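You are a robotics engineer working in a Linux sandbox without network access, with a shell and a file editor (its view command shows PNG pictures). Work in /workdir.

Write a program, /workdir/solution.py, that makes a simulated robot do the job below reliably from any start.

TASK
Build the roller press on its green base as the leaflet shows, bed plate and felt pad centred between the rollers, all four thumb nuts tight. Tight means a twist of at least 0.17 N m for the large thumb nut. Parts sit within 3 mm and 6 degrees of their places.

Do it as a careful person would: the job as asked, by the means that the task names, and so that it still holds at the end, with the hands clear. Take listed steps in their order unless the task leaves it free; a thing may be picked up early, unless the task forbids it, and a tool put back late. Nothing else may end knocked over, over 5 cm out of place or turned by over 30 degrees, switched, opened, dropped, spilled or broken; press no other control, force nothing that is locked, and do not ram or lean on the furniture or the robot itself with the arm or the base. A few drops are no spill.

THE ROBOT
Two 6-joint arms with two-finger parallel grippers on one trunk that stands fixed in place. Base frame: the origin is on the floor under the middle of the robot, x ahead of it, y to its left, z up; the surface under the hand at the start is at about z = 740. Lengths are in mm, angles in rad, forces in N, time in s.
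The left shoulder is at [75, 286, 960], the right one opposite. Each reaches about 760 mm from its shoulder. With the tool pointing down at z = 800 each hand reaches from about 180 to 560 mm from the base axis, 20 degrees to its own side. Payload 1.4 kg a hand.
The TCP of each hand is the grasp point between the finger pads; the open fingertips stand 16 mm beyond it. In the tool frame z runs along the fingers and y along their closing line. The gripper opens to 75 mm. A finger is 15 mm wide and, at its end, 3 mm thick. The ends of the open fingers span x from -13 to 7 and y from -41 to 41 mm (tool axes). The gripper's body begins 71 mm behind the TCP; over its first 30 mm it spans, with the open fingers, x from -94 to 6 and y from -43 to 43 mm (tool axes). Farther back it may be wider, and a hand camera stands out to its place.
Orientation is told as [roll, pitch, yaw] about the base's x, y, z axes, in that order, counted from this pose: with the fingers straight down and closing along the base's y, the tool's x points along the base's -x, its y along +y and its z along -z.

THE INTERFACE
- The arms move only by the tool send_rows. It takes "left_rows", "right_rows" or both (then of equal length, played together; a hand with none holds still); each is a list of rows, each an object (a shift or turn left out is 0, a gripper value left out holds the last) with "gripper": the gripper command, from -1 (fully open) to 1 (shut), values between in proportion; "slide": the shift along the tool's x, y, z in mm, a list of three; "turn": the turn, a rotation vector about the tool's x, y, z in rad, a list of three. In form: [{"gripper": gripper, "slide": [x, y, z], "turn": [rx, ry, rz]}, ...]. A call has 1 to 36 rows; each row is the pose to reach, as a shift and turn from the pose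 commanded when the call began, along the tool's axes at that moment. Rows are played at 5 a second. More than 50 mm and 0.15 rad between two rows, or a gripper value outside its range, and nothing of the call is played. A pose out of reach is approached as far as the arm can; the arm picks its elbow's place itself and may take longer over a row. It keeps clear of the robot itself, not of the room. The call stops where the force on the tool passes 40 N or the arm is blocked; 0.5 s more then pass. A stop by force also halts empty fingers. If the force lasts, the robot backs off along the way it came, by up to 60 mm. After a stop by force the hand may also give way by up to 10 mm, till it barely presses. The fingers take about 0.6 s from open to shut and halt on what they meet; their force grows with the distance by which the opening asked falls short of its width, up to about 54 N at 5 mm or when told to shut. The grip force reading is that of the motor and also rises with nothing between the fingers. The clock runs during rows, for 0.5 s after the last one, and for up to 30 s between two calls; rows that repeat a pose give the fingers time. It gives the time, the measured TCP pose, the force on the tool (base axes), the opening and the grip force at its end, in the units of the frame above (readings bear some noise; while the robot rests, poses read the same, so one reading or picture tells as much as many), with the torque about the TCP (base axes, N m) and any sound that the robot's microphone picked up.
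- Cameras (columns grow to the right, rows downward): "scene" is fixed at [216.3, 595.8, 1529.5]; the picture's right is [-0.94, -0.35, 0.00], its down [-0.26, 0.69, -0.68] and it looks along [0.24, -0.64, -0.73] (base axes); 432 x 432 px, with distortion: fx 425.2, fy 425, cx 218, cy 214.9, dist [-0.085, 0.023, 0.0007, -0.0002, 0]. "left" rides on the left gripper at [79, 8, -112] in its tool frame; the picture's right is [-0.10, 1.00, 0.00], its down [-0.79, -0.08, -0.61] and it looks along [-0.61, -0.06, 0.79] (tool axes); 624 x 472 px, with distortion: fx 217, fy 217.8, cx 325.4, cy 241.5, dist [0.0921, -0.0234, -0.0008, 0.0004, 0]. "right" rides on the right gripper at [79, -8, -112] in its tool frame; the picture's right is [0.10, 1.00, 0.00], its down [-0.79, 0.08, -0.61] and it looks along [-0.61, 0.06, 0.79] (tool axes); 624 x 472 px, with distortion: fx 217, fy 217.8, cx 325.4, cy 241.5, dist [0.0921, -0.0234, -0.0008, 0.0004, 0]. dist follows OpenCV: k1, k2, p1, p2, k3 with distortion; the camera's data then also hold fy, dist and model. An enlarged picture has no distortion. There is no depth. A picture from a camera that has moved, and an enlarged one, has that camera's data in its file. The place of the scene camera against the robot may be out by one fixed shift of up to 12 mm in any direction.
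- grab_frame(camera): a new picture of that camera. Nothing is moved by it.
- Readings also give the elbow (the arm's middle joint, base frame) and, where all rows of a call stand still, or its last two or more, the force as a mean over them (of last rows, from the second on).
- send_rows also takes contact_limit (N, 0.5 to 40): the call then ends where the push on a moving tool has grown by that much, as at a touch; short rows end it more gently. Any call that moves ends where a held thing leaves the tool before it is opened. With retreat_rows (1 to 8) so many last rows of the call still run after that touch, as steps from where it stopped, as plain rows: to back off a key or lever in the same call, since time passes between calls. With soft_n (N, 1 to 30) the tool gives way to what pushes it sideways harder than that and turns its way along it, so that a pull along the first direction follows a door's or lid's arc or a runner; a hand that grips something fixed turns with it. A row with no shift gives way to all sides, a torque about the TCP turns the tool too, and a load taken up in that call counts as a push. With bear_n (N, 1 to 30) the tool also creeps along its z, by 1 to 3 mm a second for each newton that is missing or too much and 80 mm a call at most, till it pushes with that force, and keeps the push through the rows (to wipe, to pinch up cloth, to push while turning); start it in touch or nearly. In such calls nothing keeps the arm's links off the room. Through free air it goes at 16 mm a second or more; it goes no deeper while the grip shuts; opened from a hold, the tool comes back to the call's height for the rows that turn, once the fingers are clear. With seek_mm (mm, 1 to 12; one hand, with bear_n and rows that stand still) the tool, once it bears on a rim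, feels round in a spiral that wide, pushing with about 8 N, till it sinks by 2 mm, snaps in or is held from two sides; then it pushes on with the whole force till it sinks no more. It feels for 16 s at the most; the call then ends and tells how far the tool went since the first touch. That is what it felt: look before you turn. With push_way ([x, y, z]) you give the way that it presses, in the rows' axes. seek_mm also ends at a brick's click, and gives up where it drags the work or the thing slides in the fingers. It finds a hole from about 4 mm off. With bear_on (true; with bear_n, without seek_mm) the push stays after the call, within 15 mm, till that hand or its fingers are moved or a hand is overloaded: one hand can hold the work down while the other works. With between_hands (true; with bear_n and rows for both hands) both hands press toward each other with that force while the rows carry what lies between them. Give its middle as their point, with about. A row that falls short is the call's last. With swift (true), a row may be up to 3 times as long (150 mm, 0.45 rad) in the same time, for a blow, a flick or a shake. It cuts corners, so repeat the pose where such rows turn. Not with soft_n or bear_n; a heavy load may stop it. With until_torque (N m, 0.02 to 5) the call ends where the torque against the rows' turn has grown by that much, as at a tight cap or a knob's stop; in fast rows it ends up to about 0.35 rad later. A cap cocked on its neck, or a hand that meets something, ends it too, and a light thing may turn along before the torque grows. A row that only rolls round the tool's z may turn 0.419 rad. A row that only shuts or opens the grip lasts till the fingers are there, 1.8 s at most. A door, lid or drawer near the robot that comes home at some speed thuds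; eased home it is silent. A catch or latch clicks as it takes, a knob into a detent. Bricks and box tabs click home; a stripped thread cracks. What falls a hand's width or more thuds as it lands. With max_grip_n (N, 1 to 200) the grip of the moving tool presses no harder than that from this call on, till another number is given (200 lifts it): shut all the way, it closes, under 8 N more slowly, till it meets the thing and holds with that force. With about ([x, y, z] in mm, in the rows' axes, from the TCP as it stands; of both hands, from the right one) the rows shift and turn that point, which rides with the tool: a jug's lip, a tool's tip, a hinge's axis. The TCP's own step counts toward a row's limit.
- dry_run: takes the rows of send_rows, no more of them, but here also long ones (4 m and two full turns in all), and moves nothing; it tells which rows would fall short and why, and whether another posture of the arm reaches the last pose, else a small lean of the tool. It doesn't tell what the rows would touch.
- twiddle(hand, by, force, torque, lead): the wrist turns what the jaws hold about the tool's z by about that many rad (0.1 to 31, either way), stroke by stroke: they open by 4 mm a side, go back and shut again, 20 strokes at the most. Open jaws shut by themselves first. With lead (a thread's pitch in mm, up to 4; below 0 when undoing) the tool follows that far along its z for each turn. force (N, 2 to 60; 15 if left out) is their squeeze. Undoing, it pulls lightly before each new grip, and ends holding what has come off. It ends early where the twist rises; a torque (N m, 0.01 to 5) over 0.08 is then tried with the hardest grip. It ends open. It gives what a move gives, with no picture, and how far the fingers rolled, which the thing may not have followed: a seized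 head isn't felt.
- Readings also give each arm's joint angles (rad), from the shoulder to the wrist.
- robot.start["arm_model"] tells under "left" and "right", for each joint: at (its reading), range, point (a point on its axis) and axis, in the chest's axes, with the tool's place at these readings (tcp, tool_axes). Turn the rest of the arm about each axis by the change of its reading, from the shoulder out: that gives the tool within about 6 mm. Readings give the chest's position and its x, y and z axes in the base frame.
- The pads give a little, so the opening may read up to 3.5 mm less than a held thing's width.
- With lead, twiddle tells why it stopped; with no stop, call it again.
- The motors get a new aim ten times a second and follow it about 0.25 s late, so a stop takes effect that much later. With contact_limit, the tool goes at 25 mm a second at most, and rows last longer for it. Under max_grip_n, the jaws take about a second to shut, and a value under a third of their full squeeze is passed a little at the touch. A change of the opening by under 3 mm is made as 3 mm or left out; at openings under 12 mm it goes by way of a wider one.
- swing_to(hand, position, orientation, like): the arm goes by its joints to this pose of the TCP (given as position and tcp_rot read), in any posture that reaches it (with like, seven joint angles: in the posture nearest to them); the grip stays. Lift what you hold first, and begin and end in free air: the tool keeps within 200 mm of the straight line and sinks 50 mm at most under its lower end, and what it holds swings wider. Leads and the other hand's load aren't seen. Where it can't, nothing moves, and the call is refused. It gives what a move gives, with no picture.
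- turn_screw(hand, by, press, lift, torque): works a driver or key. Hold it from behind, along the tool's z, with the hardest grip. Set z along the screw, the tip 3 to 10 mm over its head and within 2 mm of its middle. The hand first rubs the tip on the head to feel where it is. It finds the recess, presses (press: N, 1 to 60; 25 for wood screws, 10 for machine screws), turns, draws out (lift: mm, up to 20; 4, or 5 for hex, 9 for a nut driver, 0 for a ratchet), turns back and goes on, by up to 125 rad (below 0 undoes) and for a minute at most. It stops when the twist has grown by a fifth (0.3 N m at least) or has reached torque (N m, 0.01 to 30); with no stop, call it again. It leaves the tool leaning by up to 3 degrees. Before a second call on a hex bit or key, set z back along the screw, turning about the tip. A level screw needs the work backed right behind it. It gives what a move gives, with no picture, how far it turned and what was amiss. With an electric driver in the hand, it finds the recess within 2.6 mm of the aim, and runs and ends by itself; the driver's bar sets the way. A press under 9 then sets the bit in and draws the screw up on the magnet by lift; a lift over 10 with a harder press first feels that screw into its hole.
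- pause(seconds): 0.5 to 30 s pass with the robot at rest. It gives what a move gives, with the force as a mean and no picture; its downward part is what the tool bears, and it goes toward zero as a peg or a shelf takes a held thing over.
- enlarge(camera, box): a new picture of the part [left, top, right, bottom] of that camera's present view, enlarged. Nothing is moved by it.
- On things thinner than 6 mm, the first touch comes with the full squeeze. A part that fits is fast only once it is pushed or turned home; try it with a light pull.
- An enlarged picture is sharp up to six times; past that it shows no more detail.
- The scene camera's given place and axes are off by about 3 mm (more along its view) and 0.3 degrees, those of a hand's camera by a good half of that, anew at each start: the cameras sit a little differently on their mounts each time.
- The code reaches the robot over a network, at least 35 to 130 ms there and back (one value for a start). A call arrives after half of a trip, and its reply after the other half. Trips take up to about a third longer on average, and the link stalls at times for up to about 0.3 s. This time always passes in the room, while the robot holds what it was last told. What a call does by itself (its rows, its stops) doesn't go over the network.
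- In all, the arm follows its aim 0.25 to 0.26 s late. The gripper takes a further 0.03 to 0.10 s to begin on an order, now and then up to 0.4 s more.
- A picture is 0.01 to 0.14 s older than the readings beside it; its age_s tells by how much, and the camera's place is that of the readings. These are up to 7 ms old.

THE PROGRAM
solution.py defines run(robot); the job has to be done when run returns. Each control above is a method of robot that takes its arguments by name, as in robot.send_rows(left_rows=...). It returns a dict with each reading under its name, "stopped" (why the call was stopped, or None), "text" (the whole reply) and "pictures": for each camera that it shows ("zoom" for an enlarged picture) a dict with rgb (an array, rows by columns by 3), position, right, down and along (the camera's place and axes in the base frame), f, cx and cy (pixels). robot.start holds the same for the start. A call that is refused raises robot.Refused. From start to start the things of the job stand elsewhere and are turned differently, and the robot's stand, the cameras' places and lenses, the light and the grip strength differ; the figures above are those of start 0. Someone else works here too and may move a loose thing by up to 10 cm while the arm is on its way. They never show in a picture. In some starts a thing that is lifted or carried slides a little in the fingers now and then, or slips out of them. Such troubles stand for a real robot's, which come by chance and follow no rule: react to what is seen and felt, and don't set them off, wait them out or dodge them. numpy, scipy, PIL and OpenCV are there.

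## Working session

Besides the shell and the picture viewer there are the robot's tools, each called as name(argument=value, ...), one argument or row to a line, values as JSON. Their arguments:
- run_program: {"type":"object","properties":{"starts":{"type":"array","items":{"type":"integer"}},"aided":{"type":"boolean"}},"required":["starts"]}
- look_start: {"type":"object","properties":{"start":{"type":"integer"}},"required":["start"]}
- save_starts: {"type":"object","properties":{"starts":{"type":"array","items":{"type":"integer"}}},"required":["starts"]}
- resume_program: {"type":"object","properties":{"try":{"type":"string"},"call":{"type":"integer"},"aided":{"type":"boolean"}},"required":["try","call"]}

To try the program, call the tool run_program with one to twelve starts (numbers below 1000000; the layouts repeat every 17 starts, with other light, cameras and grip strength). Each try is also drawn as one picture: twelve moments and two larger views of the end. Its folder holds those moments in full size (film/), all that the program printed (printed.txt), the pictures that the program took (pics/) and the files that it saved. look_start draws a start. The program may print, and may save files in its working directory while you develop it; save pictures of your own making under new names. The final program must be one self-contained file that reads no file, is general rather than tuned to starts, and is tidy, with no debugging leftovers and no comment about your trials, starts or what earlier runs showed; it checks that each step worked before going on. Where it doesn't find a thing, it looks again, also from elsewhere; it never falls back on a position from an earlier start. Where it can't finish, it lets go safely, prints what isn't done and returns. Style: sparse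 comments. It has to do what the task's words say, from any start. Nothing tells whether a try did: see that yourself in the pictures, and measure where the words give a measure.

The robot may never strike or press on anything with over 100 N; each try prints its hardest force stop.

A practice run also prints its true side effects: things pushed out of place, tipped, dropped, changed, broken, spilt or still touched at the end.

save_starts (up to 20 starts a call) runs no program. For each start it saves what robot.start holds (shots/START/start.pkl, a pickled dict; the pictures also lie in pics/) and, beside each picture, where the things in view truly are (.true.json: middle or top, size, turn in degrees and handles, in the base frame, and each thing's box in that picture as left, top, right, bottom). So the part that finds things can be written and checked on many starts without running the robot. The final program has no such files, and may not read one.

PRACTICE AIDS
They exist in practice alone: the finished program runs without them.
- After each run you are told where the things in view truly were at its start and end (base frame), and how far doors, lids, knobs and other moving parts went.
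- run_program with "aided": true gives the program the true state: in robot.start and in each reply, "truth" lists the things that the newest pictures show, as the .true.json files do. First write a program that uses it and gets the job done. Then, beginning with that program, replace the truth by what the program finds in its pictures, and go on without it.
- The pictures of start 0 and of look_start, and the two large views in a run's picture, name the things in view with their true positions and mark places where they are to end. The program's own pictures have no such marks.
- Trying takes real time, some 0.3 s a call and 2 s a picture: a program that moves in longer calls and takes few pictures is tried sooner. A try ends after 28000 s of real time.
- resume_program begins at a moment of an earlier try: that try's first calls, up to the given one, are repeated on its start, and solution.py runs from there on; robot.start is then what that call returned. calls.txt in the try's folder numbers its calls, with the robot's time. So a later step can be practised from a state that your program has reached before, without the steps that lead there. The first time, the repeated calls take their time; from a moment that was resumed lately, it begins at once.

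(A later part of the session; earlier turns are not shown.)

```bash
cd /workdir; cat src/h_builder.py
```

```text
# ---------------------------------------------------------------- the work

class Builder:
    def __init__(self, robot):
        self.robot, self.arms = robot, [Arm(robot, name) for name in ('left', 'right')]
        self.base = Thing(BASE, shift(500, 50, BOARD) @ turn(Z, PI / 2))
        self.bench = Bench([self.base], self.base.pose, np.array([900., 900]))
        self.built, self.missing, self.last_seen = {}, [kind for kind, _ in STEPS], []

    # Moving

    def travel(self, arm, goal, grip=None, **options):
        for other in self.arms:
            if other is not arm and np.abs(other.q - other.parked()).max() > 0.15:
                self.drive(other, other.parked(), hold=0)
        self.drive(arm, goal, grip, **options)

    def drive(self, arm, goal, grip=None, **options):
        if arm.unsure:
            arm.swing(arm.ease())
        reason = arm.glide(arm.route(goal.clip(LOW + 0.04, HIGH - 0.04), self.bench, grip), grip=grip, **options)
        if reason:
            raise Trouble(f'the {arm.name} arm did not get there: {reason}')

    def look_at(self, points, distance):
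        """Brings a camera over these points; gives its arm, if either can."""
        for arm in sorted(self.arms, key=lambda a: a.side * (30 - points[:, Y].mean())):
            for q in arm.vantages(points, self.bench, distance)[:1]:
                self.travel(arm, q, 75)
                return arm

    # Looking

    def find_base(self):
        pose = spot_base(lambda points: scene_view(self.robot, points))
        for x, y in itertools.product((480, 380), (50, 200, -100)):
            if pose is None:
                arm = self.look_at(np.array([[x, y, BOARD]]), 380)
                pose = arm and spot_base(arm.look)
        if pose is None:
            raise Trouble('the base is nowhere to be seen')
        self.move_base(pose)

    def move_base(self, pose):
        self.base.pose = shift(*pose[:2, 3], BOARD) @ turn(Z, heading(pose))
        for part, seat in self.built.items():
            part.pose = self.base.pose @ seat

    def calibrate(self):
        """Learns the faults of the arms from sights of the base."""
        sights = []
        for arm in self.arms:
            seen = 0
            for q in calibration_poses(arm, self.base.pose, 14):
                self.travel(arm, q, hold=3)
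                view = arm.look(carry(self.base.pose, BASE_CORNERS), margin=40 if seen < 2 else 12)
                reach, roll, keep = ((0.22, 0.2, 6), (0.15, 0.2, 6), (0.15, 0.04, 3), (0.07, 0.04, 3))[min(seen, 3)]
                fit = max((Fit([view], BASE.shape, T) for T in sweep(view, BASE.shape, self.base.pose, reach * view.f, roll, keep=keep)),
                          key=lambda f: f.score, default=None)
                if fit and fit.score > 0.62:
                    sights.append(sight(arm, view, fit))
                    self.base.pose, misses = calibrate(self.arms, self.base.pose, sights)
                    seen += 1
                note('    calib', arm.name, fit and fit.score)
                if seen == 9:
                    break
            if seen < 6:
                raise Trouble(f'the {arm.name} camera does not make out the base')
        note(' misses', misses.max(), self.base.pose[:3, 3], heading(self.base.pose))

    def lookouts(self):
        offsets = [(60, 100), (-130, 100), (-130, 320), (40, 320)]
        return [self.base.pose[:3, 3] + [x, side * y, 0] for side in (-1, 1) for x, y in offsets]

    def survey(self):
        """Finds the board and all parts."""
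        views, places = {arm: [] for arm in self.arms}, self.lookouts()
        for place in places:
            arm = self.look_at(place[None], 370)
            if arm:
                views[arm].append(arm.look())
        votes = 0
        for arm, mine in views.items():
            arm.wood = wood_colour(mine, self.base.pose)
            for view in mine:
                view.wood = arm.wood
                votes += wood_votes(view, self.base.pose)
        self.bench.board, self.bench.half = board_outline(votes)
        self.search(places[::-1])

    def search(self, places):
        """Looks for the missing parts: at these places, where there are hints, then all over the table."""
        bench, hints, visits = self.bench, [], []
        P = grid(BOARD, 90).reshape(-1, 3)
        rest = sorted(P[bench.inward(P) > -55], key=lambda p: norm(p - places[0]))
        places, rest = [(p[None], None) for p in places], [(p[None], None) for p in self.lookouts()] + [(p[None], p) for p in rest]
        while self.missing:
            open_hints = [(rating, t) for rating, t in hints if t.kind in self.missing
                          and sum(norm(t.pose[:3, 3] - p) < 25 for p in visits) < 2
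                          and min(u.gap(t.kind, t.pose, 3) for u in bench.things) > -4]
            if places:
                points, blind = places.pop(0)
            elif open_hints:
                thing = max(open_hints, key=lambda h: h[0])[1]
                points, blind = carry(thing.pose, thing.kind.corners), thing.pose[:3, 3]
                visits.append(blind)
            elif rest:
                points, blind = rest.pop(0)
            else:
                raise Trouble('not found: ' + ', '.join(kind.name for kind in self.missing))
            note('  look', points.mean(0), blind is not None, [k.name[:7] for k in self.missing[:5]], len(self.missing))
            arm = self.look_at(points, 340 if blind is None else 290)
            if arm:
                scan(arm.look(), lambda points: arm.look(points, detail=2.2), bench, self.missing, hints, blind)

    def refit(self, arm, part):
        """Fits a part that should lie where it was last seen."""
        kind = part.kind
        view = arm.look(carry(part.pose, kind.corners * (1 + 12 / kind.half)), detail=1.3 * kind.detail)
        view = view.coarser(1.3 * kind.detail * norm(part.pose[:3, 3] - view.eye) / view.f)
        others = blockers(view, [t for t in self.bench.things if t is not part])
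        fit = settle(view, part, others, 10)
        rating = judge(view, kind, fit.pose, others)[0]
        show(view, kind, fit, others, 'refit')
        note('   refit', fit.score, rating, (fit.pose - part.pose)[:3, 3], to_vector(inv(part.pose) @ fit.pose)[3:])
        return fit.pose if max(rating, fit.score - 0.2) > LIKELY else None

    def inspect(self, arm, skew=0.):
        """Fits the held part where it sits in the fingers."""
        kind, T = arm.held.kind, arm.tool() @ arm.held.pose
        view = arm.look(carry(T, kind.corners * (1 + 8 / kind.half)), detail=1.5 * kind.detail)
        view = view.coarser(1.5 * kind.detail * norm(T[:3, 3] - view.eye) / view.f)
        tool = arm.tool()
        T, across = tool @ arm.held.pose, np.abs(arm.held.pose[Y, :3])
        doubt = np.r_[2.5 - 1.5 * across, 0.012 + 0.06 * across + 0.2 * abs(skew)]
        fit = Fit([view], kind.shape, T, doubt)
        pivot = tool @ shift(-2, 0, 10)
        slid = pivot @ turn(Y, np.linspace(-0.3, 0.3, 13)) @ inv(pivot) @ T
        for U in search(view, kind.shape, [*slid, *spun(T, np.linspace(0, -skew, 5), pads(tool))], 7, keep=3):
            other = Fit([view], kind.shape, U, doubt * (1 + 2 * (fit.score < 0.5)), guess=T)
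            fit = other if other.score > fit.score + 0.02 else fit
        show(view, kind, fit, (), 'held')
        note('   held', fit.score, *np.split(to_vector(inv(T) @ fit.pose), 2), arm.width)
        if fit.score > 0.45:
            arm.held.pose = inv(tool) @ fit.pose

    def sight_base(self, arm, part=None):
        """Where the base is, as this hand sees it from here, and that view."""
        B = self.base.pose
        view = arm.look(carry(B, BASE_CORNERS))
        others = blockers(view, [t for t in self.bench.things if t is not self.base] + [part] * bool(part))
        for poses, reach, doubt in (([B], 7, [2, 2, 1.5, .005, .005, .008]),
                                    (spun(B, np.linspace(-.2, .2, 11)), 40, [30, 30, 1.5, .005, .005, .2])):
            fit = max((Fit([view], BASE.shape, T, doubt, others, guess=B)
                       for T in search(view, BASE.shape, poses, reach, others, 2) + [B]), key=lambda f: f.score)
            show(view, BASE, fit, others, 'base')
            note('   base', fit.score, *np.split(to_vector(inv(B) @ fit.pose), 2))
            if fit.score > 0.5:
                if norm(carry(fit.pose, BASE.corners) - carry(B, BASE.corners), axis=1).max() > 6:
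                    self.move_base(fit.pose)
                return fit.pose, view
        self.base.flat = False
        raise Trouble('the base is not where it was')

    # Handling

    def take_off(self, part):
        """Takes a part off the bench's list; its stand stays."""
        self.bench.things.remove(part)
        kind, p = part.kind, part.pose[:3, 3]
        if kind in PROPPED and 1 < p[Z] - BOARD - kind.half[Z] < 14:
            stand = PROPPED[kind]
            self.bench.things.append(Thing(stand, shift(*p[:2], BOARD + stand.half[Z]) @ turn(Z, heading(part.pose))))

    def lose(self, part):
        self.missing.append(part.kind)
        self.last_seen.append(np.r_[part.pose[:2, 3], BOARD])

    def pick(self, arm, part, stop, choice):
        kind, opening, width, skew = part.kind, stop.openings[choice], stop.widths[choice], stop.skews[choice]
        grasp = kind.grasps[stop.grasps[choice]]
        part.pose = part.pose @ kind.twins[stop.twins[choice]]

        def tool():
            return spun(part.pose @ grasp, skew, pads(part.pose @ grasp))

        self.travel(arm, arm.solve(raised(tool(), HOVER)), opening)
        pose = self.refit(arm, part)
        if pose is None:
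            self.take_off(part)
            self.lose(part)
            raise Trouble(f'the {kind.name} is not where it was')
        part.pose = pose
        T, tip = tool(), np.array([0, 0, 12.])
        above = carry(pose, kind.cloud[:, :3])[:, Z].max() - carry(T, hand_points(opening))[:, Z].min() + 4
        arm.glide(arm.solve(raised(T, np.array([HOVER - 10, above]))), step=20)
        arm.align(raised(T, above), tip, np.r_[np.full(2, np.clip((opening - width) / 8, 0.5, 1.5)), 3, .03, .03, .02])
        arm.line(T, step=12)
        arm.align(T, tip, [2, 2, 1.2, .04, .04, .04], 2)
        arm.grip(0, max_grip_n=kind.squeeze)
        note('   gripped', arm.width, arm.get('gripper_force'), *np.split(to_vector(inv(T) @ arm.tool()), 2))
        self.take_off(part)
        if not -4 < arm.width - width < 3 + 25 * abs(skew):
            arm.grip(opening)
            self.lose(part)
            raise Trouble(f'the fingers missed the {kind.name}')
        held = inv(grasp)
        held[[X, Z], 3] = (inv(arm.tool()) @ T @ held)[[X, Z], 3]
        arm.held, arm.load, arm.pinch = Thing(kind, held), kind.mass, min(arm.width, width)
        arm.line(raised(arm.tool(), HOVER), step=20)
        self.inspect(arm, skew)

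    def release(self, arm, part, opening, height):
        part.pose, part.flat = arm.tool() @ arm.held.pose, True
        arm.held, arm.load = None, 0.
        self.bench.things.append(part)
        arm.grip(opening)
        T = arm.tool()
        arm.glide(arm.solve(raised(T, np.linspace(0, height, 6)[1:])), step=16)

    def put(self, arm, part, stop, choice):
        """Sets the held part down on the board."""
        place = stop.pose @ part.kind.twins[stop.twins[choice]]
        self.travel(arm, arm.solve(raised(place @ inv(arm.held.pose), HOVER)))
        self.inspect(arm)
        T = place @ inv(arm.held.pose)
        arm.line(T, step=12)
        arm.align(T, arm.held.pose[:3, 3], [5, 5, 1, .03, .03, .2], 3)
        self.release(arm, part, stop.openings[choice], HOVER)
        part.pose = shift(*part.pose[:2, 3], place[Z, 3]) @ frame(place[:3, :3])

    def mount(self, arm, part, stop, choice, seat):
        """Brings the held part to its seat on the base."""
        kind, seat = part.kind, seat @ part.kind.twins[stop.twins[choice]]
        top = STUD_TOP + kind.half[Z] - seat[Z, 3]
        entry = max({DRIVE: 21, PLAIN: 13, PLATE: 6, FELT: 3}.get(kind, top), stop.drop)
        bottom = np.r_[0, 0, -kind.half[Z]] @ seat[:3, :3]
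        slop = np.array([.4, .4, 1.5, .015, .015, 0.5 if kind in (SPACER, NUT) else .01])

        def tool(height):
            return raised(B @ seat, height) @ inv(arm.held.pose)

        def height():
            return carry(inv(B) @ arm.tool() @ arm.held.pose, bottom)[Z] + kind.half[Z] - seat[Z, 3]

        B = self.base.pose
        self.travel(arm, arm.solve(tool(top + 22)))
        for attempt in range(4):
            arm.line(tool(top + 5), step=12)
            self.inspect(arm)
            B, _ = self.sight_base(arm, Thing(kind, arm.tool() @ arm.held.pose))
            point = carry(arm.held.pose, bottom)
            if entry < top or norm((tool(top) - arm.tool())[:2, 3]) > 6:
                arm.line(tool(top + 5), step=12)
                arm.align(tool(top + 5), point, 2.5 * slop, 2)
                arm.line(tool(entry + 3), step=12)
            dip = jacobian(chain(arm.q + arm.faults[0]), carry(inv(arm.foot) @ arm.tool(), point))[:3, 1]
            miss = arm.align(shift(*(3 * dip[:2] / dip[Z])) @ tool(entry + 3), point, slop)
            check(self, arm, part, 'aligned')
            goal = max(entry - 8, stop.drop)
            arm.nudge(np.array([0, (goal - height()) / dip[Z], 0, 0, 0, 0]))
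            note('   entered', miss, height() - entry, to_vector(inv(B @ seat) @ arm.tool() @ arm.held.pose)[:2])
            if goal < entry - 4 < height():
                self.wiggle(arm, tool(goal - 2), point, kind not in (SPACER, NUT))
                note('   WIGGLED', height() - entry, to_vector(inv(B @ seat) @ arm.tool() @ arm.held.pose)[:2])
            if not goal < entry - 3 < height():
                if height() > stop.drop + 1.5:
                    arm.glide(arm.solve(tool(np.linspace(height(), stop.drop, 5)[1:])), step=12)
                if height() > stop.drop + 3.5:
                    self.wiggle(arm, tool(max(stop.drop - 3, height() - 12)), point, False)
                    arm.line(tool(stop.drop), step=12)
                note('   seated', height() - stop.drop, to_vector(inv(B @ seat) @ arm.tool() @ arm.held.pose)[:2], ((arm.aim - arm.ease()) * 1000).round())
                if height() < stop.drop + 4:
                    break
        else:
            raise Trouble(f'the {kind.name} does not go to its seat')
        self.release(arm, part, stop.openings[choice], top + 15 - stop.drop)
        part.pose = raised(self.base.pose @ seat, THREAD * (kind is NUT))
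        check(self, arm, part, 'released')

    def wiggle(self, arm, T, point, twist):
        """Leads the held part round in a widening spiral about a pose that lies beyond what it rests on."""
        t = np.linspace(0, 6 * PI, 37)[1:]
        r = np.minimum(0.8 + t / 7, 2.6)
        path = shift(r * np.cos(t), r * np.sin(t)) @ spun(T, 0.025 * twist * np.sin(2.4 * t), carry(T, point))
        arm.glide(arm.solve(path), step=2.5)

    def verify(self, arm, part, seat):
        """Makes sure that a part sits on the base as it should."""
        kind, place = part.kind, inv(self.base.pose) @ part.pose
        for attempt in range(3):
            if attempt:
                arm = self.look_at(carry(part.pose, kind.corners), 240) or arm
            B, view = self.sight_base(arm)
            others = [(t.kind.shape, B @ inv(self.base.pose) @ t.pose, 0.3) for t in (self.base, *self.built)]
            fits = [Fit([view], kind.shape, T, np.r_[[8 if kind in (PLATE, FELT) else 1.5] * 2, 1.5, [.03] * 3], others, guess=B @ place)
                    for T in [B @ place] + search(view, kind.shape, [B @ place], 8, others, 1)]
            fit = max(fits, key=lambda f: f.score)
            off = to_vector(inv(B @ place) @ fit.pose)
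            show(view, kind, fit, others, 'verify')
            note('   verify', fit.score, fit.count, *np.split(off, 2))
            if fit.score > 0.45 and fit.count > 15 and norm(off[:3]) < 2.6:
                self.built[part] = seat
                return
        if fit.score > 0.45:
            part.pose = self.base.pose @ inv(B) @ fit.pose
        else:
            self.bench.things.remove(part)
            self.lose(part)
        raise Trouble(f'the {kind.name} is not in its place')

    def deliver(self, kind, seat):
        """Takes a loose part of this kind to a seat."""
        loose = [t for t in self.bench.things if t.kind is kind and t not in self.built]
        for relayed in (False, True):
            cost, moves, part = min((plan(self.arms, self.bench, t, seat_stops(self.arms, self.bench, t, self.base.pose, seat), relayed) + (t,)
                                     for t in loose), key=lambda p: p[0])
            if cost < GOOD.get(kind, 6):
                break
        note(' plan', cost, part.pose[:3, 3], describe(moves))
        if not moves:
            raise Trouble(f'no way to handle the {kind.name}')
        for arm, start, taking, stop, leaving in moves:
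            self.pick(arm, part, start, taking)
            if stop.drop is None:
                self.put(arm, part, stop, leaving)
        self.mount(arm, part, stop, leaving, seat)
        self.verify(arm, part, seat)

    def tighten(self, nut):
        """Runs a nut down stroke by stroke and pulls it tight."""
        nut.pose = self.base.pose @ self.built[nut]
        arm, tools = strokes(self.arms, self.bench, nut)
        if arm is None:
            raise Trouble('no room to turn a nut')
        self.travel(arm, arm.solve(raised(tools[0], 35)), 40)
        B, _ = self.sight_base(arm)
        tools = shift(*(B @ self.built[nut] - nut.pose)[:3, 3]) @ tools
        arm.line(raised(tools[0], 3), step=12)
        swing, turned = STROKE_STEP * (len(tools) - 1), 0.
        note(' strokes', arm.name, swing, round(np.degrees(np.arccos(-tools[0, Z, Z]))))
        while turned < 80:
            lift = 3 * max(0, 1 - turned / 33)
            arm.grip(0, max_grip_n=40)
            if abs(arm.width - 22.5) > 2.5:
                raise Trouble('the fingers missed a nut')
            arm.load = -0.25 * (turned < 3)
            reason = arm.glide(arm.solve(raised(tools[1:], lift - 0.5)), step=90, swift=True, hold=1, until_torque=0.18)
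            arm.load = 0.
            at = np.abs(to_vector(inv(tools) @ arm.tool())[:, 3:]).sum(1).argmin()
            turned += STROKE_STEP * at
            note('    stroke', turned, arm.width, carry(inv(nut.pose) @ arm.tool() @ inv(tools[0]), nut.pose[:3, 3]), arm.get('torque'), reason and reason[-70:-40])
            check(self, arm, nut, 'turned')
            arm.grip(40)
            arm.glide(arm.solve(raised(tools[max(at - 1, 0)::-1], lift + 0.5)), step=110, swift=True, hold=1)
            if reason and self.pull_tight(arm, tools[:5]):
                break
        arm.line(raised(arm.tool(), 40), step=16)
        if turned >= 80:
            raise Trouble('a nut does not get tight')

    def pull_tight(self, arm, tools):
        """Turns a nut on till the fingers slip, and tells whether the twist was enough."""
        for squeeze in (40, 200):
            arm.grip(0, max_grip_n=squeeze)
            arm.glide(arm.solve(tools[1:]), step=25, hold=3)
            twist = arm.get('torque')[Z]
            note('    pull', squeeze, arm.get('torque'), ((arm.aim - arm.ease()) * 1000).round())
            arm.grip(40)
            arm.glide(arm.solve(tools[-2::-1]))
            if not 0.2 < twist < 0.34:
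                break
        return twist > 0.28

    def draw_near(self):
        """Slides the base nearer with both hands, if it stands far off."""
        B, goal = self.base.pose, site(self.arms, self.bench, self.base)
        grips = {} if goal is None else {arm: wall_grip(arm, self.bench, self.base, goal) for arm in self.arms}
        note(' site', goal is not None and (goal - B)[:2, 3])
        if not grips or any(G is None for G in grips.values()):
            return
        for arm, G in grips.items():
            (self.drive if arm.side < 0 else self.travel)(arm, arm.solve(raised(B @ G, 80)), 28)
            T = self.sight_base(arm)[0] @ G
            arm.glide(arm.solve(raised(T, np.array([60, 40, 22]))), step=20)
            arm.align(raised(T, 22), [0, 0, 12.], [1.5, 1.5, 3, .03, .03, .03], 3)
            arm.line(T, step=12)
            arm.grip(0, max_grip_n=200)
            if abs(arm.width - 9.6) > 3:
                raise Trouble('the fingers missed the wall of the base')
            grips[arm] = inv(B) @ arm.tool()

        def lead(poses, load):
            aims = {}
            for arm, G in grips.items():
                arm.load, q = load, arm.solve(poses @ G)
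                aims[arm] = (q + arm.droop(q) + LAG * np.tanh((q[-1] - arm.q) / 0.005))[np.r_[:len(q), -1, -1]]
            perform(aims)
            return between(*(arm.tool() @ inv(G) for arm, G in grips.items()), 0.5)

        now = lead(raised(B, np.linspace(0, 5, 4)), 0.9)
        now = lead(raised(between(B, goal, np.linspace(0, 1, 22)), 5), 0.9)
        self.move_base(now)
        lead(raised(self.base.pose, np.zeros(2)), 0.)
        perform({arm: [arm.ease()] * 3 for arm in grips}, 28, 1)
        for arm in grips:
            arm.line(raised(arm.tool(), 80), step=20)
        self.drive(arm, arm.parked())
        arm = self.look_at(carry(self.base.pose, BASE_CORNERS), 300)
        self.move_base(self.sight_base(arm)[0])
        note(' slid', (self.base.pose - B)[:2, 3])

    def recover(self):
        """Gets the hands clear and empty after a trouble, and finds what has gone astray."""
        for arm in self.arms:
            if arm.held and not arm.pinch:
                self.lose(Thing(arm.held.kind, arm.tool() @ arm.held.pose))
                arm.held = None
            if not arm.held:
                arm.load = 0.
                arm.grip(max(arm.width + 6, 16))
            T = arm.tool()
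            rise = BOARD + STUD_TOP + 50 - carry(T, hand_points(arm.width))[:, Z].min()
            if rise > 5:
                arm.glide(arm.solve(raised(T, np.linspace(0, rise, 8)[1:])), step=20)
            arm.unsure = True
        for arm in self.arms:
            if arm.held:
                self.lay_down(arm)
        if not self.base.flat:
            self.find_base()
            self.base.flat = True
        if self.missing:
            self.search(self.last_seen or self.lookouts())
            self.last_seen = []

    def lay_down(self, arm):
        """Puts the held part on a free spot."""
        kind = arm.held.kind
        part = Thing(kind, arm.tool() @ arm.held.pose)
        grasp = np.abs(to_vector(arm.held.pose @ kind.grasps) * [1, 1, 1, 60, 60, 60]).sum(1).argmin()
        rest, a = np.where(np.arange(len(kind.grasps)) == grasp, 0, NEVER), 0
        stops = resting_stops([arm], self.bench, part, kind.rests)
        while stops:
            stop = min(stops, key=lambda s: s.best()[grasp])
            choice = stop.choose(a, grasp)
            if stop.best()[grasp] >= NEVER:
                break
            if stop.openings[choice]:
                return self.put(arm, part, stop, choice)
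            stop.check(rest)
        raise Trouble(f'no place for the {kind.name}')

    def persist(self, step, *arguments, tries=5):
        """Does a step, and again after a trouble."""
        for attempt in range(tries):
            note('STEP', step.__name__, getattr(arguments[0], 'name', '') if arguments else '', max(a.reply['clock'] for a in self.arms))
            try:
                if attempt:
                    self.recover()
                return step(*arguments)
            except Trouble as trouble:
                note(' TROUBLE', trouble)
                if attempt == tries - 1:
                    raise

    def prepare(self):
        for arm in self.arms:
            arm.swing(arm.parked())
        self.bench.clutter = 90
        self.find_base()
        self.calibrate()
        self.survey()
        self.bench.clutter = 0

    def build(self):
        if not self.built:
            self.persist(self.draw_near)
        flip = turn(Z, PI * (self.base.pose[X, Y] < 0))
        for kind, seat in STEPS[len(self.built):]:
            self.persist(self.deliver, kind, flip @ seat)
            if kind is NUT:
                self.persist(self.tighten, list(self.built)[-1])
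        for arm in self.arms:
            self.drive(arm, arm.parked())
```

```bash
cd /workdir; cat devl.py; cat off.py; cat s6.py; ls runs | tail -8
```

```text
import sys,time,pickle,io,os
sys.path.insert(0,'/workdir')
from press import *
import press
np.set_printoptions(precision=3,suppress=True,linewidth=200)
def log(*a):
    with open('log.txt','a') as f: print(*a,file=f)
class Counter:
    def __init__(s,r,n=0): s.r=r; s.n=n; s.start=r.start; s.Refused=r.Refused; s.truth=r.start.get('truth'); s.last=r.start
    def __getattr__(s,k):
        f=getattr(s.r,k)
        def g(**kw):
            s.n+=1; o=f(**kw); s.last=o
            if o.get('truth'): s.truth=o['truth']
            return o
        return g
KN={k.name:k for k in KINDS}
def save(name,robot,obj):
    class P(pickle.Pickler):
        def persistent_id(s,o):
            if isinstance(o,Counter): return 'robot'
            if isinstance(o,Kind) and KN.get(o.name) is o: return o.name
            if isinstance(o,Kind) and o.name=='stand': return 'stand:'+[k.name for k in PROPPED if PROPPED[k] is o][0]
    with open(name+'.ck','wb') as f: P(f).dump((robot.n,obj))
    log('CHECKPOINT',name,'call',robot.n)
def load(path,robot):
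    class U(pickle.Unpickler):
        def persistent_load(s,p): return robot if p=='robot' else PROPPED[KN[p[6:]]] if p[:6]=='stand:' else KN[p]
    n,obj=U(open(path,'rb')).load()
    if robot is not None: robot.n=n
    return obj
def draw(v,items,others=(),scale=1.5):
    im=cv2.resize(v.rgb[...,::-1],None,fx=scale,fy=scale,interpolation=cv2.INTER_CUBIC)
    for sh,T in items:
        P,uv,n,L=v.edges(sh,T,others,4)
        if len(P)==0: continue
        d,w=v.match(uv,n,1.5)
        for (x,y),dd,ww in zip((uv+.5)*scale-.5,d,w): cv2.circle(im,(int(x*16),int(y*16)),12,(0,255,0) if abs(dd)<1 and ww>.2 else (255,0,255),-1,cv2.LINE_AA,4)
    return im
def pack(v): return dict(rgb=v.rgb,f=v.f,cx=v.centre[0],cy=v.centre[1],pose=v.pose,blockers=v.blockers)
def unpack(d): return View(d,d['pose'],d['blockers'])
def tpose(t): return shift(*t['centre'])@turn(Z,np.radians(t['yaw']))
def down(p,yaw=0,pitch=0,roll=0): return shift(*p)@turn(Z,yaw)@turn(Y,-pitch)@turn(X,roll)@DOWN
def park(a): return a.solve(down([270,440*a.side,1010],0.5*a.side,0.3))
def safe(a,q,zmin=905):
    path=np.linspace(a.aim,q,12); ok=carry(a.tool(path),HAND_CORNERS)[...,Z].min(1)
    if ok.min()>min(zmin,ok[0]-1,ok[-1]-1): return [q]
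    m=(a.aim+q)/2; m[1]-=.25; return [m,q]
def over(a,q,things): return a.route(q,things)
def calib(robot,n=8):
    arms=[Arm(robot,h) for h in ('left','right')]
    t=[t for t in robot.start['truth'] if 'base' in t['name']][0]; B=tpose(t)@shift(0,0,-59)
    for a in arms: a.swing(park(a))
    sights=[]; views=[]
    for a in arms:
        for k,q in enumerate(calibration_poses(a,B,n)):
            a.glide(safe(a,q),hold=3); wide=k<2
            v=a.look(carry(B,BASE_CORNERS),margin=40 if wide else 12); t0=time.process_time()
            c=sweep(v,BASE.shape,B,(0.22 if k==0 else 0.15 if k<3 else 0.07)*v.f,.2 if wide else .04,keep=6 if wide else 3)
            f=max((Fit([v],BASE.shape,U) for U in c),key=lambda f:f.score)
            views.append((pack(v),f.pose,a.name,a.q,a.way,a.log[-1]))
            if f.score>.62: sights.append(sight(a,v,f)); B,r=calibrate(arms,B,sights)
        a.glide(safe(a,park(a)))
    log('res',r.round(1)); log(B[:3,3],heading(B))
    return arms,B,sights,views
def viewposes(a,P,things,dist=(170,240),slant=(0,.9),n=4000,seed=1,elbow=.9):
    rng=np.random.default_rng(seed)
    spot=turn(Y,rng.uniform(-.3,.3,n))@turn(X,rng.uniform(.2,.6,n))
    eye=turn(Z,rng.uniform(-PI,PI,n))@turn(Y,rng.uniform(*slant,n))@shift(0,0,rng.uniform(*dist,n))@turn(X,PI)@turn(Z,rng.uniform(-PI,PI,n))
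    T=shift(*P)@eye@inv(spot)@inv(a.mount); q,c=a.solve(T),carry(T,HAND_CORNERS)
    ok=np.flatnonzero(a.allows(q,.12)&(T[:,2,2]<-.4)&(q[:,2]>elbow))
    ok=ok[clearance(T[ok],75,things)>25]
    return q[ok],unit(eye[ok,:3,3])
def truthmap(robot,B):
    t=[t for t in robot.start['truth'] if 'base' in t['name']][0]; return B@inv(tpose(t)@shift(0,0,-59))
def truththings(truth,M): return [Thing(KN[t['name']],M@tpose(t)@shift(0,0,-59*('base' in t['name']))@turn(X,PI/2*(t['tilt']>60))) for t in truth if t['name'] in KN]
def cube(P,r): return np.array(P)+r*np.array(list(itertools.product((1,-1),repeat=3)))

def err(a,T): return to_vector(a.tool())[:3]-T[:3,3], np.degrees(to_vector(inv(T)@a.tool())[3:])
def tr(robot,name):
    robot.grab_frame(camera='scene'); return [(t['centre'],t['yaw'],t['tilt']) for t in robot.truth if name in t['name']]
def fix(arms):
    for a in arms:
        for k,v in dict(load=0.,load_at=np.zeros(3),unsure=False,held=None).items():
            if not hasattr(a,k): setattr(a,k,v)
_n=[0]
def _show(view,kind,fit,others,tag):
    os.makedirs('dbg',exist_ok=True); _n[0]+=1; im=draw(view,[(kind.shape,fit.pose)],others,1)
    cv2.putText(im,'%d %s %s %.2f'%(_n[0],tag,kind.name,fit.score),(3,16),0,.6,(0,255,255),1); cv2.imwrite('dbg/%03d.jpg'%_n[0],im)
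    pickle.dump((pack(view),kind.name,fit.pose,others,tag),open('dbg/%03d.pkl'%_n[0],'wb'))
def _check(b,arm,part,tag):
    r=b.robot
    if not r.truth or tag=='turned' and np.random.rand()<.75: return
    r.grab_frame(camera=arm.name)
    B=[t for t in r.truth if 'base' in t['name']]
    if not B: return
    B=tpose(B[0])@shift(0,0,-59)
    for t in r.truth:
        p=carry(inv(B),t['centre'])
        if t['name']==part.kind.name and norm(p[:2]/[100,70])<1: log('     TRUTH',tag,p.round(1),t['yaw']-round(np.degrees(heading(B))),t['tilt'])
press.show=_show; press.check=_check
def desc(moves):
    o=[]
    for arm,s0,i0,s1,i1 in moves:
        f=lambda s,i:'%.0f°/%.2f'%(np.degrees(np.arccos(-s.tools[i][2,2])),arm.solve(s.tools[i])[2])
        o.append('%s w%.0f %s>%s%s'%(arm.name[0],s0.widths[i0],f(s0,i0),f(s1,i1),' d%d'%s1.drop if s1.drop else ''))
    return '; '.join(o)
def retruth(robot,b,part):
    for a in b.arms:
        if a.held: a.held,a.load=None,0.
    if part not in b.bench.things: b.bench.things.append(part)
    for a in b.arms: b.park(a)
    robot.grab_frame(camera='scene'); t=[t for t in robot.truth if 'base' in t['name']][0]; M=b.base.pose@inv(tpose(t)@shift(0,0,-59))
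    c=[x for x in truththings(robot.truth,M) if x.kind is part.kind]
    if 'roller' in part.kind.name: c[0].pose=c[0].pose@turn(Z,PI/2)
    part.pose=min(c,key=lambda x:norm(x.pose[:3,3]-part.pose[:3,3])).pose; log('RETRUTH',part.pose[:3,3])
def steps(robot,b,first,last):
    for k in range(first,last):
      for attempt in range(3):
        kind,seat=STEPS[k]; log('STEP',k,kind.name,max(a.reply['clock'] for a in b.arms)); 
        loose=[t for t in b.bench.things if t.kind is kind and norm(carry(inv(b.base.pose),t.pose[:3,3])[:2]/[100,60])>1]
        c,m,part=min((plan(b.arms,b.bench,p,seat_stops(b.arms,b.bench,p,b.base.pose,seat))+(p,) for p in loose[:2]),key=lambda x:x[0]); log('%.1f'%c,desc(m))
        try:
            for arm,s0,i0,s1,i1 in m:
                b.pick(arm,part,s0,i0)
                (b.put if s1.drop is None else b.mount)(arm,part,s1,i1)
            break
        except Trouble as e:
            log('TROUBLE',e)
            if 'free way' in str(e): save('fail',robot,b); raise
            retruth(robot,b,part)
      save('s%d'%(k+1),robot,b)

def report(robot,b):
    T=robot.start.get('truth')
    if not T: return
    M=truthmap(robot,b.base.pose)
    if M[0,0]<0: M=truthmap(robot,b.base.pose@turn(Z,PI))
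    for t in b.bench.things[1:]:
        c=[x for x in T if x['name']==t.kind.name and norm(carry(M,x['centre'])-t.pose[:3,3])<30]
        log(' FOUND',t.kind.name,t.pose[:3,3].round(),round(np.degrees(np.arccos(t.pose[2,2]))),t.flat,'%.2f'%t.rating,*[((t.pose[:3,3]-carry(M,x['centre'])).round(),x['tilt']) for x in c[:1]])
def guarded(f):
    import traceback
    def run(robot):
        try: f(robot)
        except Exception: log(traceback.format_exc()[-900:])
    return run
_persist=Builder.persist
def persist(self,step,*a,**k):
    _persist(self,step,*a,**k); save('s%d%s'%(len(self.built),'t'*(step.__name__=='tighten')),self.robot,self)
Builder.persist=persist
from devl import *
import json,glob
def layout(s):
    seen={}
    for f in sorted(glob.glob(f'/workdir/shots/{s}/pics/*.true.json')):
        for t in json.load(open(f))['things']: seen[(t['name'],tuple(round(c) for c in t['centre']))]=t
    th=[]
    for t in seen.values():
        if t['name'] not in KN: continue
        T=tpose(t)@shift(0,0,-59*('base' in t['name']))
        if t['tilt']>60: T=T@(turn(X,PI/2) if 'spacer' not in t['name'] else turn(Y,PI/2))
        if 'roller' in t['name']: T=T@turn(Z,PI/2)
        if 'nut' not in t['name']: th.append(Thing(KN[t['name']],T))
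    p=[t for t in th if t.kind is PLATE][0].pose[:3,3]; x0,y0=p[0]-65,p[1]+265
    for y in (87,29,-29,-87): th.append(Thing(NUT,shift(x0-150,y0+y,756)))
    class R: start=pickle.load(open(f'/workdir/shots/{s}/start.pkl','rb'))
    arms=[Arm(R,h) for h in ('left','right')]
    return arms,Bench(th,shift(x0-45,y0+10,749),np.array([167,425.]))
def desc(moves):
    o=[]
    for arm,s0,i0,s1,i1 in moves:
        f=lambda s,i:'%.0f°/%.2f'%(np.degrees(np.arccos(-s.tools[i][2,2])),arm.solve(s.tools[i])[2])
        o.append('%s w%.0f %s>%s%s'%(arm.name[0],s0.widths[i0],f(s0,i0),f(s1,i1),' d%d'%s1.drop if s1.drop else ''))
    return '; '.join(o)
from off import *
arms,bench0=layout(8)
for x,y,yaw in [(385,0,90),(385,80,90),(420,40,90),(435,0,90),(435,80,90),(455,40,90),(470,40,90),(485,0,90),(485,80,90),(505,40,90),(555,40,90)]:
    B=shift(x,y,BOARD)@turn(Z,np.radians(yaw)); bench=Bench([Thing(BASE,B)],bench0.board,np.array([400,500.])); o=[]; t0=time.time()
    for kind,seat in STEPS:
        part=Thing(kind,np.eye(4)); risks=np.tile(kind.risks,2); cs=[]
        stops=seat_stops(arms,bench,part,B,seat)
        for a in (0,1):
            r=risks+NEVER*(np.arange(len(risks))//len(kind.risks)!=a); best=NEVER
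            for st in stops:
                while True:
                    c=st.best()+r; g=c.argmin()%len(kind.grasps); i=st.choose(a,g)
                    if c.min()>=best or st.openings[i]: break
                    st.check(r)
                best=min(best,c.min())
            cs.append(best)
        o.append(kind.name.split()[-1][:3]+':'+'/'.join('%.1f'%c if c<99 else '-' for c in cs)); bench.things.append(Thing(kind,B@seat))
    for n in bench.things[-4:]:
        w,a,T=strokes(arms,bench,n); o.append('[%s %.1f %d°]'%(a.name[0],(len(T)-1)*.131,round(np.degrees(np.arccos(-T[0,2,2])))) if a else '[-]')
    print(x,y,*o,'%.0fs'%(time.time()-t0),flush=True)
033_start9
034_start13
034_start14
034_start15
034_start16
035_start3
035_start7
035_start8
```

```bash
cd /workdir; ./lg 035_start8 7 | grep -Ev "look|FOUND|calib|blob" | cut -c1-150 | head -150; ls runs/035_start8; ls start0/pics
```

```text
== /workdir/runs/035_start8
 misses 3.14 [464.4 23.2 749] 1.54
STEP draw_near 253.1
 site [-66 -20]
   base 0.88 [0.4 -1.4 -0.5] [-0.002 -0.001 -0]
      align [-1.3 -2.2 -1.4 2.1 5.7 -1.4] 1.8 [-7 26 8 -7 -12 5]
      align [-0.2 -0.3 -1.6 12 1.5 3] 0.7 [-1 2 -1 2 12 -0]
   base 0.74 [-0.3 -0.6 -0.2] [-0 0.001 0.001]
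      align [-1.1 0.5 -2.3 -1.6 5.1 -0.9] 1.1 [1 24 13 -10 -0 12]
  STOPPED a pose was out of reach clock: 282.4
left_position: [402.5, 102.0, 805.0]
left_tcp_rot: [0.082, -0.238, -0.03]
left_wrist_force: [6.1, -3.1, -10.2]
left_torque: [-0.04, 0.07, -0.04]
left_gripper_width: 9.9
left_gripper_force: 50.1
left_joint angles: [0.55, 0.625, 0.0, 1.703, 0.648, 1.759, 0.515]
left_elbow: [209.0, 209.1, 
  STOPPED a pose was out of reach clock: 282.4
left_position: [402.5, 102.0, 805.0]
left_tcp_rot: [0.082, -0.238, -0.03]
left_wrist_force: [6.1, -3.1, -10.2]
left_torque: [-0.04, 0.07, -0.04]
left_gripper_width: 9.9
left_gripper_force: 50.1
left_joint angles: [0.55, 0.625, 0.0, 1.703, 0.648, 1.759, 0.515]
left_elbow: [209.0, 209.1, 
   base 0.8 [-0.5 4.9 0.2] [-0.001 -0 -0.006]
 slid [-56.2 -15]
STEP deliver black saddle 302.0
 plan 2.55 [457.3 412.4 765.2] l w14/38 40°/2.06>40°/1.60 d0
   refit 0.87 0.83 [0.7 -0.1 0.8] [-0.007 0.002 -0.001]
      align [-0.1 1.7 1.1 2.3 -2.3 1.8] 1.2 [5 16 16 -16 -1 12]
      align [1.1 1.3 1.7 2.6 -2.1 2] 1.7 [4 18 9 -10 -1 1]
      align [1.1 0.7 1.3 -8.1 -2.2 -1.1] 1.3 [4 -1 2 -19 -10 16]
   gripped 13.3 50.2 [0.5 1.6 1.1] [-0.006 -0.007 0.001]
   held 0.89 [1.2 -0.1 -0.2] [-0.015 0.013 -0.007] 13.6
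   held 0.86 [-0.015 0.05 -0.059] [-0.005 0.001 0.002] 13.6
   base 0.82 [-1.4 1 -0.4] [0.001 0 -0]
      align [-0.7 -3 -1.4 -7.2 1.9 -6.8] 7.9 [3 25 4 -4 21 2]
      align [-0.4 0.7 1.9 2.6 -5.4 -0.5] 2.5 [3 18 4 -11 24 1]
      align [1.1 -2.7 3.1 -3.8 -11.7 1.9] 7.8 [-1 -23 -2 7 0 8]
      align [0.9 -1.7 2.9 -2.2 -10.3 4.3] 5.2 [0 -2 3 -24 21 -13]
      align [-1.4 1.2 0.9 11.7 -4.2 -2] 4.6 [0 -21 -4 -9 19 -7]
      align [0.2 -0.3 2 6.1 -9.2 4.5] 1.8 [-0 -3 4 8 -0 7]
      align [0 -0.4 2.1 6.6 -8.4 4.7] 1.9 [-0 -24 -1 -0 -0 -11]
     TRUTH aligned [0 42 136] 1.0 1
   entered 1.88 -5.37 [0.3 -0.5]
   seated 0.74 [-0.9 1.1] [-4 21 14 -12 -11 -8]
     TRUTH released [0 42 30] 1.0 0
   base 0.83 [-1.6 1.7 -1.2] [0.003 0 -0.001]
   verify 0.79 122.11 [-0.5 0.2 0.1] [0.008 -0 0.01]
STEP deliver black saddle 340.3
 plan 5.19 [243.3 177.2 761.5] l w14/46 skew-0.25 11°/2.65>0°/1.33 d3
   refit 0.69 0.6 [2.1 -1.4 0.2] [-0.008 -0.007 0.004]
      align [2 0.8 2.8 -0.8 -7.4 -0.5] 1.7 [7 8 11 -5 11 -3]
      align [-1.1 1 -0.8 7.4 11.7 -5.6] 1.2 [-0 -13 -3 22 -18 -0]
      align [3.6 0.2 3.8 -5.2 -9.3 9.2] 3.6 [5 5 9 -4 13 8]
      align [0.3 -0.5 0 -4.7 9.4 -4.1] 0.4 [0 -17 -2 15 -11 -7]
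   gripped 13.3 49.8 [-0.1 0.2 -0.4] [-0.001 -0.011 -0.007]
   held 0.72 [1.3 0.6 -0.1] [0.021 -0.008 -0.002] 13.3
   held 0.89 [-0.117 -0.005 0.271] [-0.003 0.004 -0.001] 13.3
   base 0.82 [-0.9 -0.7 -1.1] [-0 -0 -0]
      align [-1.1 -3.3 -2.9 -3.5 1.7 -1.7] 8.8 [-6 -16 7 -6 -9 -2]
      align [-3.4 0.9 -2.6 12.9 5.2 -4.3] 9.1 [-3 21 8 -9 16 0]
      align [-0.5 0.6 -1.4 13.7 -9 -3] 2.5 [-2 25 -1 16 14 10]
      align [-0 1.4 0.9 12.6 -13.8 -0.6] 3.8 [-0 24 2 -1 -1 -0]
      align [0.8 0.8 1.1 8.6 -15.1 2.6] 3.1 [1 1 -2 14 -16 -1]
      align [-0.6 0.7 1 4.7 -9.1 1.7] 2.5 [1 -3 5 -2 -14 1]
      align [0.8 0.8 0.8 4.9 -9.4 5.3] 3.0 [2 4 -8 19 -1 -1]
     TRUTH aligned [2 -40 136] 0.0 1
     TRUTH aligned [0 42 30] 1.0 0
   entered 3.05 -7.23 [0.6 -0.9]
   seated 0.65 [0.173 0.205] [-3 28 2 -0 -12 -6]
     TRUTH released [1 -42 30] 0.0 0
     TRUTH released [0 42 30] 1.0 0
   base 0.82 [-0.3 0.8 -1] [0.002 -0.002 0.001]
   verify 0.76 84.26 [0.3 0.4 0.1] [-0.005 -0.001 0.001]
STEP deliver drive roller 378.4
 plan 1.99 [483.8 209.2 772.8] l w30/54 21°/1.74>28°/1.84 d0
   refit 0.79 0.74 [3.7 -0.5 -1.6] [-0 -0.003 -0.003]
      align [-0.5 0.6 0.4 2.5 0.5 -0.1] 0.5 [0 17 -13 -12 10 10]
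      align [-1 -0.6 -0.6 2.2 6 -2.5] 0.8 [-1 22 11 -6 -13 0]
   gripped 29.4 50.1 [-1.1 0.3 0.2] [-0 -0.005 -0.002]
   held 0.78 [-0.1 0.2 0.7] [0 0.009 0.001] 29.4
   held 0.8 [-0.056 0.169 -0.013] [-0 0.001 0.003] 29.4
   base 0.85 [-1.1 -0.2 -0.4] [-0.002 0.002 0]
      align [-0.3 -2.8 1.1 -7.1 -8.2 -5.6] 2.9 [-3 -24 20 -26 14 1]
      align [0.3 -1.2 1.1 -5.7 -7.8 -2.9] 1.3 [0 -1 2 -29 26 1]
      align [1.1 -2.6 0.5 -9.6 -10.3 -2.2] 7.2 [-4 14 27 -36 1 -0]
      align [0.8 -0.9 -0 -5.6 -7.7 -0.1] 3.1 [-1 -0 2 -30 19 1]
      align [-0.4 -0.9 -0.2 -3.9 -5.7 -2.8] 2.6 [-1 -0 1 -25 0 -12]
      align [-0.1 -0.9 -0.2 -3.9 -5.6 -1.1] 2.3 [-0 0 -1 0 18 -1]
      align [-0.5 -1.3 -0.3 -1.6 -7.9 -9.2] 3.7 [-1 0 -1 0 -0 -13]
      align [0.3 -0.4 -0.3 -1.7 -7.9 -6.2] 1.5 [1 0 -0 0 20 -0]
      align [-1 -1.7 -0.3 -1.6 -7.9 -11.4] 5.0 [-1 -0 0 -0 1 -10]
     TRUTH aligned [0 0 65] 1.0 24
   entered 4.99 -3.57 [-1.1 -5.6]
   WIGGLED -12.04 [1.4 -2]
   seated 0.96 [-1.2 0.2] [-2 22 17 -26 13 9]
     TRUTH released [0 -2 40] 0.0 27
   base 0.82 [-0.3 1.1 -0.7] [0.002 -0.001 0.001]
   verify 0.87 161.26 [-2.4 0.9 -0.2] [-0 0.006 -0.005]
STEP deliver press bed plate 434.3
 plan 4.43 [522.3 -244.3 758.7] r w56/75 51°/1.14>50°/2.00 d0
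   refit 0.92 0.78 [-2.5 2.9 1.7] [-0.012 0.011 -0]
      align [-0.5 2.3 -0.9 2.3 3.9 2.5] 1.6 [6 21 13 -10 11 11]
      align [-2.4 1.1 -0.2 0.2 13 1.2] 1.8 [0 27 -0 9 -21 -12]
      align [1.6 0.9 -1.7 -6.7 -5.1 3.3] 1.4 [1 1 1 0 -20 1]
      align [1.2 1.1 3.5 -3.7 -6.8 8.8] 3.0 [6 13 7 -1 16 3]
      align [-1.6 1.6 -0.6 -1 0.6 2.7] 1.2 [1 1 -4 9 -20 -16]
   gripped 55.5 50.3 [1.5 -0.8 -2.5] [0.002 -0.003 0.005]
   held 0.78 [-1.7 0.4 0.8] [0.002 0.005 0.01] 55.5
   held 0.72 [0.03 0.065 -0.12] [-0.005 -0.001 -0.003] 55.5
   base 0.76 [-0.8 -0.7 1.7] [-0.006 0.003 0.001]
      align [-1.7 2.2 -2.1 -5.9 4.4 6.6] 2.9 [5 26 -21 21 18 -10]
      align [2.1 0.4 2 -14.8 -16.2 -3.9] 2.3 [1 21 1 -22 -9 1]
      align [-0.3 -1.1 1.6 -19.3 -7 -1.7] 1.3 [0 2 -1 -13 15 -4]
      align [-0.2 0.8 -4.2 -9.4 3.5 2.4] 3.5 [7 27 13 -8 22 -2]
      align [0.8 0.3 1.4 -13.8 -6.2 -1.6] 2.4 [2 23 2 -10 -8 1]
      align [-0.5 0.1 1.6 -14.8 -1.9 1.3] 1.9 [1 3 -2 -4 -2 -2]
      align [-0.2 -0.1 1 -18 -3.2 0.5] 1.5 [1 0 -1 1 -12 -1]
      align [-0 -0.3 1.1 -18.3 2 -5] 1.7 [0 -0 -0 0 1 -4]
      align [0.3 -0.7 1 -18.7 -0.8 -5] 2.5 [-0 -0 1 -2 1 11]
      align [0.7 -1 1.2 -17.1 -4.8 -2] 3.4 [-1 -0 0 -1 16 11]
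     TRUTH aligned [1 1 69] 0.0 1
   entered 3.36 -4.42 [0.1 1.4]
   seated 2.09 [1 -0.9] [6 -22 22 -15 29 -13]
     TRUTH released [3 1 59] 0.0 0
   base 0.76 [-1.1 -0.1 -0.2] [-0 -0.002 -0.002]
   verify 0.93 169.39 [-0.8 -0.8 -0.5] [-0.002 -0.001 -0.001]
STEP deliver hard felt pad 480.1
 plan 7.67 [431 -215.8 757.6] r w54/75 20°/1.80>20°/1.11 d10
   refit 0.94 0.89 [-1 0.8 0.3] [-0.005 0.002 0]
      align [-0.5 0.1 0.1 -4.6 4.6 2.7] 0.4 [4 21 8 -1 2 8]
      align [-0.5 1.5 -0.1 4 0.9 -0.8] 0.8 [-1 18 15 -13 9 -6]
   gripped 53.9 5.6 [2.2 -0.1 -0.4] [-0.001 0.003 0.001]
   held 0.92 [-0.7 0.5 0.3] [-0.003 0.008 -0.007] 53.9
   held 0.9 [-0.3 -0 0.3] [0.001 0.004 -0.002] 53.9
   base 0.82 [-0.2 0.4 0.2] [-0.001 0.001 -0.001]
      align [-0.7 2.8 2.3 6.1 -2.9 2.7] 3.0 [6 -20 8 1 -14 2]
      align [2.3 0.6 3.7 -6.6 -18.4 -9.8] 2.7 [1 -26 -3 1 -9 -9]
      align [0.1 1.3 3.1 -2.1 -9.8 -4] 1.6 [1 -36 3 -18 12 14]
      align [-1.7 1.9 -2.9 -1.3 8 3.9] 6.7 [6 25 13 -10 8 10]
      align [0.1 -0.1 -2.5 -9.7 -1.4 -2.2] 1.9 [1 28 3 -2 -15 -13]
      align [0.7 1.3 2.2 -3.1 -8.4 -9.6] 4.2 [1 22 -1 -1 1 -8]
      align [-0.6 -0.6 2.5 -9.7 -4.3 -2.5] 2.8 [0 -23 2 -8 0 8]
      align [-1.2 -0.9 1 -11 -0.6 -1] 3.9 [0 -26 1 16 -1 -0]
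      align [1.9 1 1.3 -1.1 -10.2 -1.8] 5.6 [-1 -1 -1 9 -1 -1]
      align [-0.4 2 1.1 -2.3 -6.8 2.5] 5.2 [2 -1 2 -16 14 0]
calls.txt
dbg
film
film.png
log.txt
p.ck
pics
printed.txt
s0.ck
s1.ck
s2.ck
s3.ck
s4.ck
solution.py
000_left.json
000_left.png
000_right.json
000_right.png
000_scene.json
000_scene.png
```

View /workdir/start0/pics/000_scene.png

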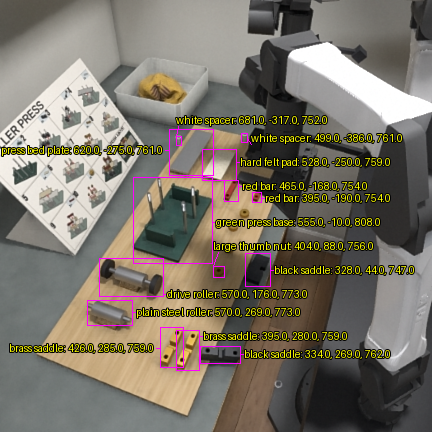

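```bash
cd /workdir; head -c 700 t3.py; echo; echo ----; head -c 700 t4.py; echo; echo ----; head -c 900 t5.py; echo; ls runs | tr '\n' ' '; grep CHECKPOINT runs/035_start8/log.txt; sed -n 1,3p runs/035_start8/calls.txt; tail -2 runs/035_start8/calls.txt
```

```text
from t1 import *
from shapefit import *
def base3(t=12,sx=26,sy=42,r=3.8,top=118,wx=72,wt=4.8,wy=34.7,wz=52.4,lz=58.3,ly=29.2,ch=117,rt=3.2,fr=2.5,ty=96,r2=3.93,L=105,W=58):
    s=Shape().soft([-L,-W,0],[L,W,t],fr,False)
    for a in (1,-1):
        s.box([a*wx-wt,-wy,t],[a*wx+wt,wy,wz])
        for b in (1,-1):
            s.box([a*wx-wt,min(b*ly,b*wy),wz],[a*wx+wt,max(b*ly,b*wy),lz])
            s.cyl(2,[a*sx,b*sy,0],t,ty,r,ends=(1,1));s.cyl(2,[a*sx,b*sy,0],ty,ch,r2,ends=(0,0)); s.ring(2,[a*sx,b*sy,top],rt)
    return s
if __name__=='__main__':
    import inspect
    par={k:v.default for k,v in inspect.signature(base3).parameters.items()}
    TB=T_(rv([0,0,-np.pi/2]),[455,90,749]); sh=base
----
from dev import *
from scipy.optimize import least_squares
out=pickle.load(open('tmp/poses.pkl','rb'))
def grav(K,q):
    F,ch=K.chain(q); pts=[(2,(ch[1][1]+ch[2][1])/2,1.2),(3,(ch[2][1]+ch[3][1])/2,1.0),(4,ch[4][1],0.45),(5,ch[5][1],0.4),(6,F[:3,3]+F[:3,:3]@[-35,0,-90],0.7)]
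    return np.array([sum(np.cross(c-p,[0,0,-9.81e-3*m])@a for n,c,m in pts if n>i) for i,(a,p) in enumerate(ch)])
def E(x): return T_(rv(x[3:6]),x[:3])
for run in ('11','5'):
  st,data=pickle.load(open(f'runs/005_start{run}/data.pkl','rb'))
  for h in ('left','right'):
    K=Kin(st,h); rows=[(data[k],C,C0) for r,k,q,C,C0 in out if r==run and data[k]['h']==h and q>0.55]
    if len(rows)<15: continue
    X=inv(rows[0][0][
----
from off import *
arms,bench=layout(8); L=arms[0]
for tilt in (0,0.05,.1):
 print('tilt',tilt)
 for r in (300,340,380,400,420,440,460,480,500):
  o=[]
  for z in (876,858):
    yaw=np.radians(np.arange(-180,180,5)); T=shift(60+r,300,z)@turn(Y,-tilt)@turn(Z,yaw)@DOWN
    q=L.solve(T); ok=slack(q)>0.02
    o.append(''.join('#' if k else '.' for k in ok[::2])+' %.2f'%q[36,2])
  print(r,*o)

002_start0 003_start0 004_start1 005_start11 005_start5 006_start6 007_start6 008_start1 009_start1 010_start0 010_start13 010_start6 010_start7 011_start6 012_start8 013_start8 014_start8 015_start8 016_start8 017_start8 018_start8 019_start8 020_start8 021_start8 022_start8 023_start8 024_start8 025_start8 026_start8 027_start8 028_start8 029_start8 030_start8 031_start8 032_start6 033_start0 033_start1 033_start10 033_start11 033_start12 033_start2 033_start3 033_start4 033_start5 033_start7 033_start8 033_start9 034_start13 034_start14 034_start15 034_start16 035_start3 035_start7 035_start8 CHECKPOINT p call 132
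CHECKPOINT s0 call 155
CHECKPOINT s1 call 181
CHECKPOINT s2 call 207
CHECKPOINT s3 call 237
CHECKPOINT s4 call 269
1 1.5 s swing_to
2 3.1 s swing_to
3 3.4 s enlarge
637 1064.5 s enlarge
638 1065.4 s enlarge
```

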